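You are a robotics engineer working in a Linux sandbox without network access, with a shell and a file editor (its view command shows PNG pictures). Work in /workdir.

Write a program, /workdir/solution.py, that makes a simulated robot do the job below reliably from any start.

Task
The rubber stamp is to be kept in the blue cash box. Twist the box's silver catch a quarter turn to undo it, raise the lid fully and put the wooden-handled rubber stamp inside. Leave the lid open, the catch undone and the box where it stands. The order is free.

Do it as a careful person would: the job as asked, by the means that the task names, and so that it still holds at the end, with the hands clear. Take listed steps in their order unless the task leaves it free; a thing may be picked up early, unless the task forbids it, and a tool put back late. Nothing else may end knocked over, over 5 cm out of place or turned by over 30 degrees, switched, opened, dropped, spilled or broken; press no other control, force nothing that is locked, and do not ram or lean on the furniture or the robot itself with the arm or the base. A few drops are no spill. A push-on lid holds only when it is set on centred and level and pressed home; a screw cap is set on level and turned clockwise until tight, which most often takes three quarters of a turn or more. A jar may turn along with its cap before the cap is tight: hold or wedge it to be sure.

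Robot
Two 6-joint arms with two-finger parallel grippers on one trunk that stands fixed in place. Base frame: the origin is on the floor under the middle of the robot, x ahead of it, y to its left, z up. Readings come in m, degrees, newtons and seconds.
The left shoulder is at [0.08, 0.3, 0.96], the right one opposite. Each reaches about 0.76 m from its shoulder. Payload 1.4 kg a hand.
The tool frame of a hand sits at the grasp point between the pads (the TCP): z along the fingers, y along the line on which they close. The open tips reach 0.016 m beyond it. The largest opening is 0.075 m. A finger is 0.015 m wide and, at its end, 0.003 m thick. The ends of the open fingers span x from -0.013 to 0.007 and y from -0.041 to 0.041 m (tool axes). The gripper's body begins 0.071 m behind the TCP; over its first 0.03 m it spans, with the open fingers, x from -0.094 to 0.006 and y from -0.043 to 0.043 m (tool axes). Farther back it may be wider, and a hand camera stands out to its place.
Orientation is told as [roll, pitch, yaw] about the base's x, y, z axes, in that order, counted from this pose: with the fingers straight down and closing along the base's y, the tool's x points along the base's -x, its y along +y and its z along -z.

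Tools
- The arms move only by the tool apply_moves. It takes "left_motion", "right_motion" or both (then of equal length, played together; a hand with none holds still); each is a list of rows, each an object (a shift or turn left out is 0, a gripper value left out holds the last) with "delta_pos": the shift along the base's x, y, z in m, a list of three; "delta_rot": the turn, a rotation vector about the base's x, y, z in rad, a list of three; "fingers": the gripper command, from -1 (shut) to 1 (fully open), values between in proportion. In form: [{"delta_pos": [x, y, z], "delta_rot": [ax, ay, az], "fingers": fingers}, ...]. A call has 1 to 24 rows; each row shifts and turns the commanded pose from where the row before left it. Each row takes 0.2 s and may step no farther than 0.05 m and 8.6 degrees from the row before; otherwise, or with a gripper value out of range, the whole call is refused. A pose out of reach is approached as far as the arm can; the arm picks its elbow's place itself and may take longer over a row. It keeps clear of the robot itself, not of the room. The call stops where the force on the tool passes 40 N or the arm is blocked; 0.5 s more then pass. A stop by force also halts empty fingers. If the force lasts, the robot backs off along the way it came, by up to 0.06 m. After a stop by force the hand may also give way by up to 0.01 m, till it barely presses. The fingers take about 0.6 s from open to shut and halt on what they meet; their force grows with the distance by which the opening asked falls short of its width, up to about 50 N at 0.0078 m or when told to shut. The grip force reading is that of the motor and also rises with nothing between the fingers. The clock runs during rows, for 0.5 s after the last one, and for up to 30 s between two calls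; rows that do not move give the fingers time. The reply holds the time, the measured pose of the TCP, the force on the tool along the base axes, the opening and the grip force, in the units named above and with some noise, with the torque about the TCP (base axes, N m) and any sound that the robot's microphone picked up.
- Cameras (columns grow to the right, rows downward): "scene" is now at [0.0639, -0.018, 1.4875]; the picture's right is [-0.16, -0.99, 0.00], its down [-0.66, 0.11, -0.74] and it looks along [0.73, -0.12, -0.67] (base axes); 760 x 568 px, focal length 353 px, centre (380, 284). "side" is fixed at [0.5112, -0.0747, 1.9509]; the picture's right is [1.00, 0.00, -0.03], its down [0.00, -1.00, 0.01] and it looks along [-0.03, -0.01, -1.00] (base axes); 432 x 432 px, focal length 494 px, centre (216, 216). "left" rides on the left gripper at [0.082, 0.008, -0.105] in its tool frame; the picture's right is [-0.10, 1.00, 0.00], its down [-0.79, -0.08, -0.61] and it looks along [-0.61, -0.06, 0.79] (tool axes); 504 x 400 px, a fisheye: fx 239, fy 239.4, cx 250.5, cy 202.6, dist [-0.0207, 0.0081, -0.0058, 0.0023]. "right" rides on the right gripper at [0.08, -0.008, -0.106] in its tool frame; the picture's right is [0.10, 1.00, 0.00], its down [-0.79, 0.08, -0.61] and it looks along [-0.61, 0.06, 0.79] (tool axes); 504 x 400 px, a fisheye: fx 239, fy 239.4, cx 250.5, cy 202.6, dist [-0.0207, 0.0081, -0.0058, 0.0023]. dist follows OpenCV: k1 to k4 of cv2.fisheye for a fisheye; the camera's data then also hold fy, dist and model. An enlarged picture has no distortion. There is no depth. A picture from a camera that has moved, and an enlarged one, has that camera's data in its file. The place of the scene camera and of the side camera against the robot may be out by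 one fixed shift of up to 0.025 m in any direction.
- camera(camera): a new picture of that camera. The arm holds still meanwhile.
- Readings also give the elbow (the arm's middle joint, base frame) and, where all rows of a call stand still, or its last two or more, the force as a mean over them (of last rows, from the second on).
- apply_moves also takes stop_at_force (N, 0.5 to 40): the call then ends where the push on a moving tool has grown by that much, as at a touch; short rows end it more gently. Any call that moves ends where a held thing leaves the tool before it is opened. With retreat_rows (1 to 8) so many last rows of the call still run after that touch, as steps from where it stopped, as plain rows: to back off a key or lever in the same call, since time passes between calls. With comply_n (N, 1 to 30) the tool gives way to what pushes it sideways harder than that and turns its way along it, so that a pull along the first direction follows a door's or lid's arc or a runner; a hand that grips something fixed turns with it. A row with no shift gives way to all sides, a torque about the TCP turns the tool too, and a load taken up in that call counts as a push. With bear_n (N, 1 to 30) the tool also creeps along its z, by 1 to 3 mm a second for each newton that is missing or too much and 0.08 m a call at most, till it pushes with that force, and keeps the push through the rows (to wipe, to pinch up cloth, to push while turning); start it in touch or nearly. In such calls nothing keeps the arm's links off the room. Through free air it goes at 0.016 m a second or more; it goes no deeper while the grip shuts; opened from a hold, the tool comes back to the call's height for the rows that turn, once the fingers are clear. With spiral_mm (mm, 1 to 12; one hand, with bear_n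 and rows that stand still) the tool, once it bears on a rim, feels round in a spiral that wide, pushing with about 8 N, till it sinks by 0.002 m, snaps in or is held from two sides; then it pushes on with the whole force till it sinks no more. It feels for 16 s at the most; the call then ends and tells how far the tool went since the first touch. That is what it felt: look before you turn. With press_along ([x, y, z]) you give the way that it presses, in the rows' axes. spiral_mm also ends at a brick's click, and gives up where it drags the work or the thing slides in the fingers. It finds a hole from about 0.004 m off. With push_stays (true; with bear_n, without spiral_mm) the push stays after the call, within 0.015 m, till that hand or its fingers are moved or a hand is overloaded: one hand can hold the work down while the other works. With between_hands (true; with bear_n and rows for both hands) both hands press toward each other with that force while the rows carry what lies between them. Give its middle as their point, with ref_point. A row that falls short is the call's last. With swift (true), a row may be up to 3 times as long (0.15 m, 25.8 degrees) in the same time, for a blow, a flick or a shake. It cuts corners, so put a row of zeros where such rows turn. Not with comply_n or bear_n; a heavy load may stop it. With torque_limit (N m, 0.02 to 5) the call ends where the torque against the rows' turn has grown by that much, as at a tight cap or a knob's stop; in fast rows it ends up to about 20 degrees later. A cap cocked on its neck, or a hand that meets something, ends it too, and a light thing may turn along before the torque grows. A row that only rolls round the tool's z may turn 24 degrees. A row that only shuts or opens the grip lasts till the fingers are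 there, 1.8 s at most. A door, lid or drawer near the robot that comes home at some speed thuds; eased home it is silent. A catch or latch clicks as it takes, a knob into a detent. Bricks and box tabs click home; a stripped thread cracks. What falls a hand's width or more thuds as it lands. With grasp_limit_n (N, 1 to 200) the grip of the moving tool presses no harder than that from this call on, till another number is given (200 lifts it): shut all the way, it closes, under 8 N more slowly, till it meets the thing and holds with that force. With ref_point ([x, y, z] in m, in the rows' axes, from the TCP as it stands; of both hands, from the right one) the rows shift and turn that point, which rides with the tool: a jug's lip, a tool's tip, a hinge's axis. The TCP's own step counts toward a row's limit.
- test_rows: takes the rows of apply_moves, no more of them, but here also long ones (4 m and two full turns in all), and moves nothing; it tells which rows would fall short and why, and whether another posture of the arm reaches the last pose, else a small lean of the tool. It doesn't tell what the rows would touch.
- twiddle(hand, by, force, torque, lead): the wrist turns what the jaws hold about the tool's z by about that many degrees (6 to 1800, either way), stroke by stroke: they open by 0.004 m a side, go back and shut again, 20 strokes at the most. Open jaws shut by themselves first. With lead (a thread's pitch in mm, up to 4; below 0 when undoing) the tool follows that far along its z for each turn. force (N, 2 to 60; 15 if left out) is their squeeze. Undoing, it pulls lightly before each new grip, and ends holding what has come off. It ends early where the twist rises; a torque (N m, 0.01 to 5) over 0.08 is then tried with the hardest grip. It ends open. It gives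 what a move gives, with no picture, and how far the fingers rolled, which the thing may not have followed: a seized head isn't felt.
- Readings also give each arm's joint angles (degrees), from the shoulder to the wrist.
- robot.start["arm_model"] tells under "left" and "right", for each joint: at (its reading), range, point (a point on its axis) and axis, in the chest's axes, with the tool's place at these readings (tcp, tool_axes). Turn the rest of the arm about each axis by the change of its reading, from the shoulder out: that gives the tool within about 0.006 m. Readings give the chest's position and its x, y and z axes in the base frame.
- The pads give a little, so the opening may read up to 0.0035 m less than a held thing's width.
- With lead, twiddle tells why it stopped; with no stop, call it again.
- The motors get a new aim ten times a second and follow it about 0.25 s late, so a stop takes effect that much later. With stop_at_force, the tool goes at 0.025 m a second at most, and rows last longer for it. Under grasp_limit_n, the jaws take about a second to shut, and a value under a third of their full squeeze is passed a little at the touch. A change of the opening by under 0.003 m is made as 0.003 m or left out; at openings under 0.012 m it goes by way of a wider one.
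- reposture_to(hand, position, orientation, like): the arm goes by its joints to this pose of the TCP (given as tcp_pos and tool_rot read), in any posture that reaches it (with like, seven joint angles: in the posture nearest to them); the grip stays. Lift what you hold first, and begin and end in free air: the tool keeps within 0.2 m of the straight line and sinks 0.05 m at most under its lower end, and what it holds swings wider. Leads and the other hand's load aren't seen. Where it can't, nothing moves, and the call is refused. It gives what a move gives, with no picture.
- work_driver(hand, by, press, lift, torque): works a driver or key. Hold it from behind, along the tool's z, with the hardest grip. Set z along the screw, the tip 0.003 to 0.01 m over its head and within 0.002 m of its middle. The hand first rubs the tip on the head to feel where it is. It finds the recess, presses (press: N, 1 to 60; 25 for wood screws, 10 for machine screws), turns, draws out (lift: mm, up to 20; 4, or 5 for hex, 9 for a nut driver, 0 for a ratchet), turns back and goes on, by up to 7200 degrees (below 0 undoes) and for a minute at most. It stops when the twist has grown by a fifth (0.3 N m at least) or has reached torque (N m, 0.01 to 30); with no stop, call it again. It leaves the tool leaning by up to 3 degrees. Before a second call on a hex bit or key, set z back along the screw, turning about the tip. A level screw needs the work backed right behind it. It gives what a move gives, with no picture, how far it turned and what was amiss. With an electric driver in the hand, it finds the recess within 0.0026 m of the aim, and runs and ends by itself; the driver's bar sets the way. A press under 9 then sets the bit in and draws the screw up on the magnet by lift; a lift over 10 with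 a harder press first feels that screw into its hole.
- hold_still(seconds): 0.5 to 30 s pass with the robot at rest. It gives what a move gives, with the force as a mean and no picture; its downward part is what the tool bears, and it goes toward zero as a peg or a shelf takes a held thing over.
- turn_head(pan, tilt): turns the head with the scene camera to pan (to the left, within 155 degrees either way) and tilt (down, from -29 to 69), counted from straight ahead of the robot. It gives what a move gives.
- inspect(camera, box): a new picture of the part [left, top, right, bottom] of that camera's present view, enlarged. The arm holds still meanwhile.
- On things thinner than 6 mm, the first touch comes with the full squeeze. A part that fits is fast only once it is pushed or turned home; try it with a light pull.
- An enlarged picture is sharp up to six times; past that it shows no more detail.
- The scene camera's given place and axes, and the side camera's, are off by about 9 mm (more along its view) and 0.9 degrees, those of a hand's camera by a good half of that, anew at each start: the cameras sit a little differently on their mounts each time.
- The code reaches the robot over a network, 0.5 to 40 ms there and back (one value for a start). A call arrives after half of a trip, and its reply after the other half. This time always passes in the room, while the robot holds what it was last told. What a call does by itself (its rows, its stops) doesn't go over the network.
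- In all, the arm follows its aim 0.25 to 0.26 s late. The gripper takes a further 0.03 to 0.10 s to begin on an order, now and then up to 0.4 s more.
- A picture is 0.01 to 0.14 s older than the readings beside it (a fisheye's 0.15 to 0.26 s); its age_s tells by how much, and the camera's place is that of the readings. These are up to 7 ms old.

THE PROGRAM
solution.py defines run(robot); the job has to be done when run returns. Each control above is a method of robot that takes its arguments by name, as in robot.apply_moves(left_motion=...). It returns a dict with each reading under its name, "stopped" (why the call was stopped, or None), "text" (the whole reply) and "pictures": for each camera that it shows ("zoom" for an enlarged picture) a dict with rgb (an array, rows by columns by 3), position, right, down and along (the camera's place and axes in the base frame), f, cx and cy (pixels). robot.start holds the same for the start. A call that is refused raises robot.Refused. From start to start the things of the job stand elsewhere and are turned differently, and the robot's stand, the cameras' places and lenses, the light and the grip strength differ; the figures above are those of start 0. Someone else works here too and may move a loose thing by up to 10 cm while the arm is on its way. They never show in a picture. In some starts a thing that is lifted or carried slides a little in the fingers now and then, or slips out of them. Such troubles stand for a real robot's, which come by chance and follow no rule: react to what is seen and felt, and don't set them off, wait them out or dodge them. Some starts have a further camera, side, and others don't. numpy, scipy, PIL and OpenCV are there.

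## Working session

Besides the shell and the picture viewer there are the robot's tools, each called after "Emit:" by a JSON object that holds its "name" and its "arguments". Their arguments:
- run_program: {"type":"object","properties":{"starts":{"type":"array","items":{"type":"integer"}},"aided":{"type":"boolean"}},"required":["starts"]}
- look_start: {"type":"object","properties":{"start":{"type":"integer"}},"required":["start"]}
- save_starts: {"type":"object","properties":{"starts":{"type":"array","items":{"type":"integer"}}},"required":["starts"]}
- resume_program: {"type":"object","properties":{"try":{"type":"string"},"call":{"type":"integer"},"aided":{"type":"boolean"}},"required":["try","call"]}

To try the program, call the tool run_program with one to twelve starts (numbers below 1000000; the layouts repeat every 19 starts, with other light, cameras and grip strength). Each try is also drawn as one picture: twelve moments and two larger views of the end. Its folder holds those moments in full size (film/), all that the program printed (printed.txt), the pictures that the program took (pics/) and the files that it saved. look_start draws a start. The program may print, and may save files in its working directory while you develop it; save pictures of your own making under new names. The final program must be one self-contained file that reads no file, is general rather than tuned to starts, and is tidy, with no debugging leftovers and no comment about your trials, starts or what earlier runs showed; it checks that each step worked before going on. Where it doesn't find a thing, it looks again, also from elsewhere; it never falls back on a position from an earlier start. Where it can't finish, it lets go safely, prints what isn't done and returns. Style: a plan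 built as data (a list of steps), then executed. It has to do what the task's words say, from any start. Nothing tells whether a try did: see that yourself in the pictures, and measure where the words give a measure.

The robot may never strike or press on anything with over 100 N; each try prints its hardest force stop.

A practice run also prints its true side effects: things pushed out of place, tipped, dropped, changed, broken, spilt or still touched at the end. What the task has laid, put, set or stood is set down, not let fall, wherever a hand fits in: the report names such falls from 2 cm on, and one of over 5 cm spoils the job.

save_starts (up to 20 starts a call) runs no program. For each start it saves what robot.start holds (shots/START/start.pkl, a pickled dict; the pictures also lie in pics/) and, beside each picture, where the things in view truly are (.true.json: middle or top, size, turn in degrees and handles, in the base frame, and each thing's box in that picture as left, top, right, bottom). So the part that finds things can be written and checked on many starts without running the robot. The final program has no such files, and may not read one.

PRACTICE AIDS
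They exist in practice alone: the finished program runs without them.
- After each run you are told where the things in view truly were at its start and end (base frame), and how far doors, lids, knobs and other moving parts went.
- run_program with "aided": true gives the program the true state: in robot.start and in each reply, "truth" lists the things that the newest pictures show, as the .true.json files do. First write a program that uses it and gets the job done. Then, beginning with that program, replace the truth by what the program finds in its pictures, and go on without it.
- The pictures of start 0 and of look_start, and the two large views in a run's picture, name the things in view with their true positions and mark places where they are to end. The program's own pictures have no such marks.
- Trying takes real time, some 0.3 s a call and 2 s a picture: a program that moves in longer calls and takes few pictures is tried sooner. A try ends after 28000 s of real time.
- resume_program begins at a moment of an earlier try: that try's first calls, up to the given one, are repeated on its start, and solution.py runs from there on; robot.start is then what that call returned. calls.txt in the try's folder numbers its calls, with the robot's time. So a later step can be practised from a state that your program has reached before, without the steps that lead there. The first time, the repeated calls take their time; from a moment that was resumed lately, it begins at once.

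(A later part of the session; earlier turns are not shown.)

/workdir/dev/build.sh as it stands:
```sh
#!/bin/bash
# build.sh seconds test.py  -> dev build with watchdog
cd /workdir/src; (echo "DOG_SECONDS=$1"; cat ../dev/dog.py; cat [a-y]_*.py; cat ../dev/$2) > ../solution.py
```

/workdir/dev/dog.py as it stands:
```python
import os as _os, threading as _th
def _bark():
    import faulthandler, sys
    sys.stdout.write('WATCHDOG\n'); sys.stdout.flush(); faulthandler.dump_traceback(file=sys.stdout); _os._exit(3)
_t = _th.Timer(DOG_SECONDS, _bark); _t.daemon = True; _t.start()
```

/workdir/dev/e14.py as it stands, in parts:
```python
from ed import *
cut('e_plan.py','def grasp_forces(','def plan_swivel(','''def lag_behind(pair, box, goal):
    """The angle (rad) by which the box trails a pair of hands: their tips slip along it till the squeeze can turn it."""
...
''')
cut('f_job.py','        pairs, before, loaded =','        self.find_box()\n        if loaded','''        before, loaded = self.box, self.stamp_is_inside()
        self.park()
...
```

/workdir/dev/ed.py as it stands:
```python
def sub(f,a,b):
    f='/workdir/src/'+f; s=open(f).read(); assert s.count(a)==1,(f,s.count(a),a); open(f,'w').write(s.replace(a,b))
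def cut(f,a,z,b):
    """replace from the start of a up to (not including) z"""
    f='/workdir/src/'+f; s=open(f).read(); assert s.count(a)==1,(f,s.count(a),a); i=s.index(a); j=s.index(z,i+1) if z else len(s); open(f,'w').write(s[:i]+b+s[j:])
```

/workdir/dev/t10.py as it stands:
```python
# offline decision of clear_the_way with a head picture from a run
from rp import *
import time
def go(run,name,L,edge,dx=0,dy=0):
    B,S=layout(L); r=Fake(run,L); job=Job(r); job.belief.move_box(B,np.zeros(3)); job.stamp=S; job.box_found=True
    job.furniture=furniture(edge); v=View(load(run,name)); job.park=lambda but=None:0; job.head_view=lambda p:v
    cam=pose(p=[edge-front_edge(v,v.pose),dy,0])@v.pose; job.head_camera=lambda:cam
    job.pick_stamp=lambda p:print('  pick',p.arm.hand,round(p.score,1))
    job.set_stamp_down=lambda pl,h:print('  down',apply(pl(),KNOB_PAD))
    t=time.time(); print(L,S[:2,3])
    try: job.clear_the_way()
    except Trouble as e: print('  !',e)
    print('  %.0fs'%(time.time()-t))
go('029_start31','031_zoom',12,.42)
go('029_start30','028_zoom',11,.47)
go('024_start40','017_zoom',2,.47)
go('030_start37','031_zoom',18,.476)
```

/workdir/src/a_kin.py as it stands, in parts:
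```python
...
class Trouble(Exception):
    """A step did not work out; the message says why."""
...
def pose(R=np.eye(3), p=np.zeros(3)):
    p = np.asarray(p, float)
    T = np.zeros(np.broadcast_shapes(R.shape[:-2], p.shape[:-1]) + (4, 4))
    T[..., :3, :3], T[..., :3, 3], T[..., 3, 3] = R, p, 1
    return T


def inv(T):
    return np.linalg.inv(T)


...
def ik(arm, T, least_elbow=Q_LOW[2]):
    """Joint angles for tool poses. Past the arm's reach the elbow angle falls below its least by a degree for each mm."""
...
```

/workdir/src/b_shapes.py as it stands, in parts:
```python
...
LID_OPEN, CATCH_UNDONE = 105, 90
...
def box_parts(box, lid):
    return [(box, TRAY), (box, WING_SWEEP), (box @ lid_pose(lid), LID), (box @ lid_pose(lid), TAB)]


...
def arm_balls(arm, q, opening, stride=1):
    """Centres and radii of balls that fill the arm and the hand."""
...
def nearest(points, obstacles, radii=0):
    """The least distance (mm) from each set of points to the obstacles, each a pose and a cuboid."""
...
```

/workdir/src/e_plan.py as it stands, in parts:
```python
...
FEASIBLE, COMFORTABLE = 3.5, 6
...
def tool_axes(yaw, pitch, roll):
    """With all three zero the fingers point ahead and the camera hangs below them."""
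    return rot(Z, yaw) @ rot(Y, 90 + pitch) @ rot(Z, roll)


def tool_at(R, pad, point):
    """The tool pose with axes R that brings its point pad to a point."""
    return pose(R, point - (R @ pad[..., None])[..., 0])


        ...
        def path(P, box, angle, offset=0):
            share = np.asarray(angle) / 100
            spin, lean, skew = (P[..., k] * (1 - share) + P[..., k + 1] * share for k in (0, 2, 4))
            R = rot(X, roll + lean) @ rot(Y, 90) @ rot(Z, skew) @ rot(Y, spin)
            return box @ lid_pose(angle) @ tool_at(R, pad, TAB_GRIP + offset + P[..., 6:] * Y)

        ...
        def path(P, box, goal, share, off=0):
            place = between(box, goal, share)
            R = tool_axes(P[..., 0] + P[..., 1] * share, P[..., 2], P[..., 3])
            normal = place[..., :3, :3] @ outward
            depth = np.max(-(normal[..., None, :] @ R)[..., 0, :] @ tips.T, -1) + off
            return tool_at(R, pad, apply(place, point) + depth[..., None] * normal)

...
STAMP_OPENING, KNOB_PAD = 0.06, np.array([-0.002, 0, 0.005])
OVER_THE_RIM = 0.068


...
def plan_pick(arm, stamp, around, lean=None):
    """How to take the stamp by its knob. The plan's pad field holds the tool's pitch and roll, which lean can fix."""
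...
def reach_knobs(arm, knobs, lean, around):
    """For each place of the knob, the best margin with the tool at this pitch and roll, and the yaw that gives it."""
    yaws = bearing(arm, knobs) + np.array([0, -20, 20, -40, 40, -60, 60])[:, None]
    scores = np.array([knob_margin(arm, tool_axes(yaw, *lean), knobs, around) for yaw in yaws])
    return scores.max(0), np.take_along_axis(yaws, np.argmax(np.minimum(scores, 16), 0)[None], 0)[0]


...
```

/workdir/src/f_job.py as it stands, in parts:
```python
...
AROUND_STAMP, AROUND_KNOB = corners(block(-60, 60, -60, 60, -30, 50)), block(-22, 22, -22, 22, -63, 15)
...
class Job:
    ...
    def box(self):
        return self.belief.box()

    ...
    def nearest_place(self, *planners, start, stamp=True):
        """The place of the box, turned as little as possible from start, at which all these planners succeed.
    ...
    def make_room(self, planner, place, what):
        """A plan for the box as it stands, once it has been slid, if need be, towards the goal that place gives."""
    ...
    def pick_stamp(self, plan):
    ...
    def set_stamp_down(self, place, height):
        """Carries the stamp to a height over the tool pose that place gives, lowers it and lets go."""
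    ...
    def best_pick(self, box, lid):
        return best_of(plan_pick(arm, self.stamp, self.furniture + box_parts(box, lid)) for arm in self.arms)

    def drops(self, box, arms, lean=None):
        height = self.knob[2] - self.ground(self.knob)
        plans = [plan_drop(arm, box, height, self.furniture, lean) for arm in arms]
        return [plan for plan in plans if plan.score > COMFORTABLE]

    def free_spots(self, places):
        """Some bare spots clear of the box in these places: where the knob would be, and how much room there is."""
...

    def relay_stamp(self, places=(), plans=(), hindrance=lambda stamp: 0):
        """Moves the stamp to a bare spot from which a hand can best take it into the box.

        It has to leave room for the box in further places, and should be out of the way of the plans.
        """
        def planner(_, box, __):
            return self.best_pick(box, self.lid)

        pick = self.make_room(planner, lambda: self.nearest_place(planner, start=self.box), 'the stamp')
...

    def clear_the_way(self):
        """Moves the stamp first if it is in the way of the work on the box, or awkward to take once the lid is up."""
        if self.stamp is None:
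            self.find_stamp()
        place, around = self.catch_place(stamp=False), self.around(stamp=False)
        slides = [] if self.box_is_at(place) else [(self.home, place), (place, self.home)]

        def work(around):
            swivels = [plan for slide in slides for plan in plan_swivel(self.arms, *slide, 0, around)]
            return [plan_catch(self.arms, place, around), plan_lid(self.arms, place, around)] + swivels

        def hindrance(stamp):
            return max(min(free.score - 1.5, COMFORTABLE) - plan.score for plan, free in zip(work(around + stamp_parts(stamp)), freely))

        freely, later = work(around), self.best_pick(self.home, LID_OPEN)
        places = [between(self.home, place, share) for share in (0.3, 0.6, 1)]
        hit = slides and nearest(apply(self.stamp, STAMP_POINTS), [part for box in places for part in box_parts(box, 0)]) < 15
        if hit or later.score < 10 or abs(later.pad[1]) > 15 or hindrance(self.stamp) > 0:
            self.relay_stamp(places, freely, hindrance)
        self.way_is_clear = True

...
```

```bash
cd /workdir/dev; cat > e15.py <<'EOF'
from ed import *
cut('f_job.py','    def relay_stamp(self, places=()','    def clear_the_way','''    def ease_of(self, knobs, arm):
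        """How readily the stamp could later be taken from each of these spots: straight into the box, or at least by this arm."""
        around = self.furniture + box_parts(self.home, LID_OPEN)
        ways = [(arm, (38, 0), 10)] + [(arm, lean, 14) for lean in FLAT_LEANS]
        ways += [(drop.arm, drop.pad, 10 * np.linalg.norm(knobs - drop.path(self.home)[:3, 3], axis=1)) for drop in self.drops(self.home, self.arms)]
        return np.max([np.minimum(reach_knobs(arm, knobs, lean, around)[0], 14) - cost for arm, lean, cost in ways], 0)

    def relay_stamp(self, places=(), plans=(), hindrance=lambda stamp: 0):
        """Moves the stamp to a bare spot from which a hand can best take it into the box.

        It has to leave room for the box in further places, and should be out of the way of the plans.
        """
        def planner(_, box, __):
            return self.best_pick(box, self.lid)

        first = self.make_room(planner, lambda: self.nearest_place(planner, start=self.box), 'the stamp')
        knobs, room = self.free_spots([self.box, self.home, *places])
        gaps = np.full(len(knobs), 100.)
        for plan in plans:
            centres, radii = arm_balls(plan.arm, ik(plan.arm, plan.tools), plan.opening, 5)
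            gaps = np.minimum(gaps, nearest(centres - knobs[:, None, None], [(pose(), AROUND_KNOB)], radii).min(1))
        merits = self.ease_of(knobs, first.arm) + 100 * np.minimum(room, 0.07) + np.minimum(gaps, 35) / 5 + gaps / 20
        around, ways = self.furniture + box_parts(self.box, self.lid), []
        for pick in [first] + [plan_pick(first.arm, self.stamp, around, lean) for lean in FLAT_LEANS]:
            margins, yaws = reach_knobs(pick.arm, knobs, pick.pad, around)
            far = np.linalg.norm(knobs - self.knob, axis=1) * (10 + abs(pick.pad[1]))
            ways += [(merits[k] + 3 * min(margins[k] - 8, 0) - far[k] - 2 * (pick is not first), k, pick, yaws[k])
                     for k in np.flatnonzero(margins > FEASIBLE) if pick is first or pick.score > COMFORTABLE]
        tried = []
        for _, k, pick, yaw in sorted(ways, key=lambda way: -way[0]):
            if len(tried) < 7 and all(way[0] > 0 and np.linalg.norm(knobs[k] - knobs[way[1]]) > 0.05 for way in tried):
                tool = tool_at(tool_axes(yaw, *pick.pad), KNOB_PAD, knobs[k])
                tried.append((0 if gaps[k] > 35 else hindrance(tool @ inv(pick.path(self.knob)) @ self.stamp), k, pick, tool))
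        if not tried:
            raise Trouble('there is no free spot for the stamp')
        _, _, pick, tool = min(tried, key=lambda way: way[0])
        self.pick_stamp(pick)
        self.set_stamp_down(lambda: tool, 0.02)

''')
sub('e_plan.py','OVER_THE_RIM = 0.068\n','OVER_THE_RIM, FLAT_LEANS = 0.068, ((27, 0), (18, 40), (18, -40))\n')
EOF
python3 e15.py; sed -i 's/^    job.pick_stamp=.*/    job.pick_stamp=lambda p:print("  pick",p.arm.hand,round(p.score,1),p.pad,[(round(w[0],1),apply(w[3],KNOB_PAD)[:2]) for w in sys._getframe(1).f_locals["tried"]])/' t10.py; timeout 570 python3 t10.py
```

```text
12 [ 0.62 -0.15]
  pick right 9.2 [18. 40.] [(np.float64(5.1), array([ 0.48, -0.15])), (np.float64(14.6), array([ 0.67, -0.09])), (np.float64(3.3), array([ 0.55, -0.2 ])), (0, array([ 0.79, -0.21]))]
  down [ 0.79 -0.21  0.96]
  85s
11 [ 0.77 -0.03]
  pick right 7.5 [ 15.2  -47.13] [(np.float64(-1.5), array([ 0.72, -0.25]))]
  down [ 0.72 -0.25  0.96]
  36s
2 [ 0.8 -0.1]
  pick right 3.4 [  8.8  -54.74] [(np.float64(-1.4), array([ 0.73, -0.29]))]
  down [ 0.73 -0.29  0.96]
  45s
18 [ 0.63 -0.34]
  pick right 9.2 [18. 40.] [(np.float64(13.8), array([ 0.57, -0.4 ])), (np.float64(23.8), array([ 0.54, -0.36])), (np.float64(10.8), array([0.56, 0.07])), (np.float64(11.3), array([ 0.62, -0.42])), (np.float64(2.9), array([ 0.76, -0.38])), (np.float64(17.2), array([0.56, 0.12])), (0, array([ 0.79, -0.42]))]
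  down [ 0.79 -0.42  0.96]
  107s
```

```bash
cd /workdir/dev; sed -i 's/if len(tried) < 7 and all/if len(tried) < 10 and all/' ../src/f_job.py; sed -i 's/MAXTR=4/MAXTR=7/' trace.py; ./build.sh 2400 trace.py; OMP_NUM_THREADS=1 timeout 300 python3 mock.py 6 | tail -5; grep -c Traceback /tmp/log.txt
```

```text
mock ok 6 65 calls 290 rows
0
```

Emit:
{"name": "run_program", "arguments": {"starts": [56,69,55,49], "aided": true}}

```text
start 56: the program ran to its end; ended at 433 s after 242 calls; force stops 0; side effects: none; picture: runs/031_start56/film.png
truly, at the start (base frame, m): cash box catch middle [0.684, -0.145, 0.937], turned to 0.0 degrees (shut 0.0, open 90.0); cash box lid middle [0.592, -0.133, 0.976], turned to -0.0 degrees (shut 0.0, open 105.0); rubber stamp middle [0.634, -0.344, 0.939], turned 121.0 degrees; cash box middle [0.588, -0.135, 0.927], turned 175.0 degrees; stock card middle [0.57, 0.29, 0.9], turned -90.0 degrees; ink pad middle [0.76, 0.2, 0.908], turned 0.0 degrees; top side drawer unit drawer middle [0.712, 0.1, 0.773], slid to 0.0 (shut 0.0, open 0.475)
truly, at the end (base frame, m): cash box catch middle [0.682, -0.16, 0.928], turned to 84.0 degrees (shut 0.0, open 90.0); cash box lid middle [0.459, -0.116, 1.038], turned to 105.0 degrees (shut 0.0, open 105.0); rubber stamp middle [0.578, -0.173, 0.943], turned 175.0 degrees; cash box middle [0.587, -0.138, 0.927], turned 172.0 degrees; stock card middle [0.57, 0.29, 0.9], turned -90.0 degrees
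truly, parts that move: cash box catch turns from 0 (shut) to 90 (open) degrees: 0 at the start, 0 to 84.7 on the way, 84 at the end; cash box lid turns from 0 (shut) to 105 (open) degrees: -0 at the start, -0 to 105 on the way, 105 at the end; top side drawer unit drawer slides from 0 (shut) to 475 (open) mm: 0 at the start, 0 to 0 on the way, 0 at the end; spray bottle trigger turns from 0 (shut) to 20 (open) degrees: -0 at the start, -0 to -0 on the way, -0 at the end; stapler arm turns from 0 (shut) to 9 (open) degrees: -0 at the start, -0 to -0 on the way, -0 at the end; second side drawer unit drawer slides from 0 (shut) to 475 (open) mm: 0 at the start, 0 to 0 on the way, 0 at the end

start 69: the program ran to its end; ended at 379 s after 205 calls; force stops 0; side effects: none; picture: runs/031_start69/film.png
truly, at the start (base frame, m): cash box catch middle [0.685, 0.111, 0.937], turned to 0.0 degrees (shut 0.0, open 90.0); cash box lid middle [0.594, 0.095, 0.976], turned to -0.0 degrees (shut 0.0, open 105.0); rubber stamp middle [0.624, -0.15, 0.939], turned 19.0 degrees; cash box middle [0.591, 0.091, 0.927], turned -167.0 degrees; stock card middle [0.52, 0.49, 0.9], turned -90.0 degrees; microfibre cloth middle [0.651, -0.429, 0.903], its own corners [[0.481, -0.595, 0.903], [0.805, -0.597, 0.904], [0.813, -0.274, 0.903], [0.49, -0.272, 0.905]], 100% lying open; top side drawer unit drawer middle [0.662, 0.3, 0.773], slid to 0.0 (shut 0.0, open 0.475); ink pad middle [0.71, 0.4, 0.908], turned 0.0 degrees; side cupboard door middle [0.465, -0.302, 0.485], turned to 0.0 degrees (shut 0.0, open 108.0); second side drawer unit drawer middle [0.662, 0.3, 0.619], slid to 0.0 (shut 0.0, open 0.475)
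truly, at the end (base frame, m): cash box catch middle [0.684, 0.102, 0.927], turned to 90.0 degrees (shut 0.0, open 90.0); cash box lid middle [0.461, 0.062, 1.038], turned to 105.0 degrees (shut 0.0, open 105.0); rubber stamp middle [0.614, 0.012, 0.943], turned 64.0 degrees; cash box middle [0.588, 0.088, 0.927], turned -167.0 degrees; stock card middle [0.52, 0.49, 0.9], turned -90.0 degrees; microfibre cloth middle [0.651, -0.429, 0.903], its own corners [[0.481, -0.595, 0.903], [0.805, -0.597, 0.904], [0.813, -0.274, 0.903], [0.49, -0.272, 0.905]], 100% lying open; ink pad middle [0.71, 0.4, 0.908], turned 0.0 degrees
truly, parts that move: cash box catch turns from 0 (shut) to 90 (open) degrees: 0 at the start, 0 to 90 on the way, 90 at the end; cash box lid turns from 0 (shut) to 105 (open) degrees: -0 at the start, -0 to 105 on the way, 105 at the end; top side drawer unit drawer slides from 0 (shut) to 475 (open) mm: 0 at the start, 0 to 0 on the way, 0 at the end; side cupboard door turns from 0 (shut) to 108 (open) degrees: 0 at the start, 0 to 0 on the way, 0 at the end; second side drawer unit drawer slides from 0 (shut) to 475 (open) mm: 0 at the start, 0 to 0 on the way, 0 at the end; spray bottle trigger turns from 0 (shut) to 20 (open) degrees: -0 at the start, -0 to -0 on the way, -0 at the end; stapler arm turns from 0 (shut) to 9 (open) degrees: -0 at the start, -0 to -0 on the way, -0 at the end

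start 55: the program ran to its end; ended at 161 s after 116 calls; force stops 0; side effects: none; picture: runs/031_start55/film.png
truly, at the start (base frame, m): cash box catch middle [0.488, 0.101, 0.937], turned to 0.0 degrees (shut 0.0, open 90.0); cash box lid middle [0.58, 0.086, 0.976], turned to -0.0 degrees (shut 0.0, open 105.0); rubber stamp middle [0.728, -0.186, 0.939], turned 25.0 degrees; cash box middle [0.584, 0.088, 0.927], turned -7.0 degrees; stock card middle [0.57, 0.39, 0.9], turned -90.0 degrees; top side drawer unit drawer middle [0.712, 0.2, 0.773], slid to 0.0 (shut 0.0, open 0.475); ink pad middle [0.76, 0.3, 0.908], turned 0.0 degrees; microfibre cloth middle [0.701, -0.529, 0.903], its own corners [[0.531, -0.695, 0.903], [0.855, -0.697, 0.904], [0.863, -0.374, 0.903], [0.54, -0.372, 0.905]], 100% lying open; coin middle [0.78, -0.19, 0.901], turned 60.0 degrees; coin middle [0.78, -0.15, 0.901], turned 30.0 degrees; second side drawer unit drawer middle [0.712, 0.2, 0.619], slid to 0.0 (shut 0.0, open 0.475); coin middle [0.78, -0.11, 0.901], turned 0.0 degrees; side cupboard door middle [0.515, -0.402, 0.485], turned to 0.0 degrees (shut 0.0, open 108.0)
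truly, at the end (base frame, m): cash box catch middle [0.491, 0.103, 0.927], turned to 90.0 degrees (shut 0.0, open 90.0); cash box lid middle [0.716, 0.071, 1.038], turned to 105.0 degrees (shut 0.0, open 105.0); rubber stamp middle [0.583, 0.082, 0.943], turned 42.0 degrees; cash box middle [0.587, 0.086, 0.927], turned -6.0 degrees; stock card middle [0.57, 0.39, 0.9], turned -90.0 degrees; microfibre cloth middle [0.701, -0.529, 0.903], its own corners [[0.531, -0.695, 0.903], [0.855, -0.697, 0.904], [0.863, -0.374, 0.903], [0.54, -0.372, 0.905]], 100% lying open
truly, parts that move: cash box catch turns from 0 (shut) to 90 (open) degrees: 0 at the start, 0 to 90 on the way, 90 at the end; cash box lid turns from 0 (shut) to 105 (open) degrees: -0 at the start, -0 to 105 on the way, 105 at the end; top side drawer unit drawer slides from 0 (shut) to 475 (open) mm: 0 at the start, 0 to 0 on the way, 0 at the end; second side drawer unit drawer slides from 0 (shut) to 475 (open) mm: 0 at the start, 0 to 0 on the way, 0 at the end; side cupboard door turns from 0 (shut) to 108 (open) degrees: 0 at the start, 0 to 0 on the way, 0 at the end; stapler arm turns from 0 (shut) to 9 (open) degrees: -0 at the start, -0 to -0 on the way, -0 at the end

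start 49: the program ran to its end; ended at 343 s after 210 calls; force stops 0; side effects: none; picture: runs/031_start49/film.png
truly, at the start (base frame, m): cash box catch middle [0.644, 0.108, 0.937], turned to 0.0 degrees (shut 0.0, open 90.0); cash box lid middle [0.552, 0.103, 0.976], turned to -0.0 degrees (shut 0.0, open 105.0); rubber stamp middle [0.765, -0.032, 0.939], turned -150.0 degrees; cash box middle [0.548, 0.1, 0.927], turned -174.0 degrees; stock card middle [0.57, 0.39, 0.9], turned -90.0 degrees; top side drawer unit drawer middle [0.712, 0.2, 0.773], slid to 0.0 (shut 0.0, open 0.475); ink pad middle [0.76, 0.3, 0.908], turned 0.0 degrees; microfibre cloth middle [0.701, -0.529, 0.903], its own corners [[0.531, -0.695, 0.903], [0.855, -0.697, 0.904], [0.863, -0.374, 0.903], [0.54, -0.372, 0.905]], 100% lying open; coin middle [0.78, -0.19, 0.901], turned 60.0 degrees; coin middle [0.78, -0.15, 0.901], turned 30.0 degrees; second side drawer unit drawer middle [0.712, 0.2, 0.619], slid to 0.0 (shut 0.0, open 0.475); coin middle [0.78, -0.11, 0.901], turned 0.0 degrees; side cupboard door middle [0.515, -0.402, 0.485], turned to 0.0 degrees (shut 0.0, open 108.0)
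truly, at the end (base frame, m): cash box catch middle [0.644, 0.095, 0.927], turned to 90.0 degrees (shut 0.0, open 90.0); cash box lid middle [0.417, 0.092, 1.038], turned to 105.0 degrees (shut 0.0, open 105.0); rubber stamp middle [0.579, 0.039, 0.943], turned -134.0 degrees; cash box middle [0.547, 0.097, 0.927], turned -176.0 degrees; stock card middle [0.57, 0.39, 0.9], turned -90.0 degrees; microfibre cloth middle [0.701, -0.529, 0.903], its own corners [[0.531, -0.695, 0.903], [0.855, -0.697, 0.904], [0.863, -0.374, 0.903], [0.54, -0.372, 0.905]], 100% lying open
truly, parts that move: cash box catch turns from 0 (shut) to 90 (open) degrees: 0 at the start, 0 to 90 on the way, 90 at the end; cash box lid turns from 0 (shut) to 105 (open) degrees: -0 at the start, -0 to 105 on the way, 105 at the end; top side drawer unit drawer slides from 0 (shut) to 475 (open) mm: 0 at the start, 0 to 0 on the way, 0 at the end; second side drawer unit drawer slides from 0 (shut) to 475 (open) mm: 0 at the start, 0 to 0 on the way, 0 at the end; side cupboard door turns from 0 (shut) to 108 (open) degrees: 0 at the start, 0 to 0 on the way, 0 at the end; stapler arm turns from 0 (shut) to 9 (open) degrees: -0 at the start, -0 to -0 on the way, -0 at the end; spray bottle trigger turns from 0 (shut) to 20 (open) degrees: -0 at the start, -0 to -0 on the way, -0 at the end
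```

```bash
cd /workdir; ls; wc -l src/*.py; ls dev; cat dev/res.sh; cat dev/build.sh; ls -d */ | head -50
```

```text
dev
pics
runs
shots
solution.py
src
start0
view
  154 src/a_kin.py
  144 src/b_shapes.py
  358 src/c_view.py
  219 src/d_arm.py
  328 src/e_plan.py
  702 src/f_job.py
   45 src/g_run.py
 1950 total
aid.py
armfit.py
b1.py
b2.py
b3.py
b4.py
b5.py
build.sh
c1.py
c2.py
c3.py
c4.py
c5.py
ca1.py
ca2.py
cal1.py
cal2.py
chk.py
col1.py
dims.py
dog.py
e1.py
e10.py
e11.py
e12.py
e13.py
e14.py
e15.py
e2.py
e9.py
ed.py
fr2.py
fric.py
g1.py
g2.py
g3.py
g4.py
g5.py
g6.py
g7.py
gather.py
geo.py
hullview.py
hullview2.py
kin.py
lib.py
mock.py
mv.py
p1.py
p2.py
p3.py
p4.py
p5.py
p6.py
pc.py
probe_body.py
q1.py
q2.py
q3.py
q4.py
q5.py
r1.py
r2.py
reach1.py
reach2.py
res.sh
rp.py
s1.py
s2.py
st1.py
t1.py
t10.py
t11.py
t12.py
t13.py
t14.py
t2.py
t3.py
t4.py
t5.py
t6.py
t7.py
t8.py
t9.py
tr1.py
trace.py
tt.py
v.py
vis.py
#!/bin/bash
cat /workdir/runs/$1/log.txt | sed 's/  */ /g; s/\[ /[/g' | cut -c1-${2:-170}
#!/bin/bash
# build.sh seconds test.py  -> dev build with watchdog
cd /workdir/src; (echo "DOG_SECONDS=$1"; cat ../dev/dog.py; cat [a-y]_*.py; cat ../dev/$2) > ../solution.py
dev/
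pics/
runs/
shots/
src/
start0/
view/
```

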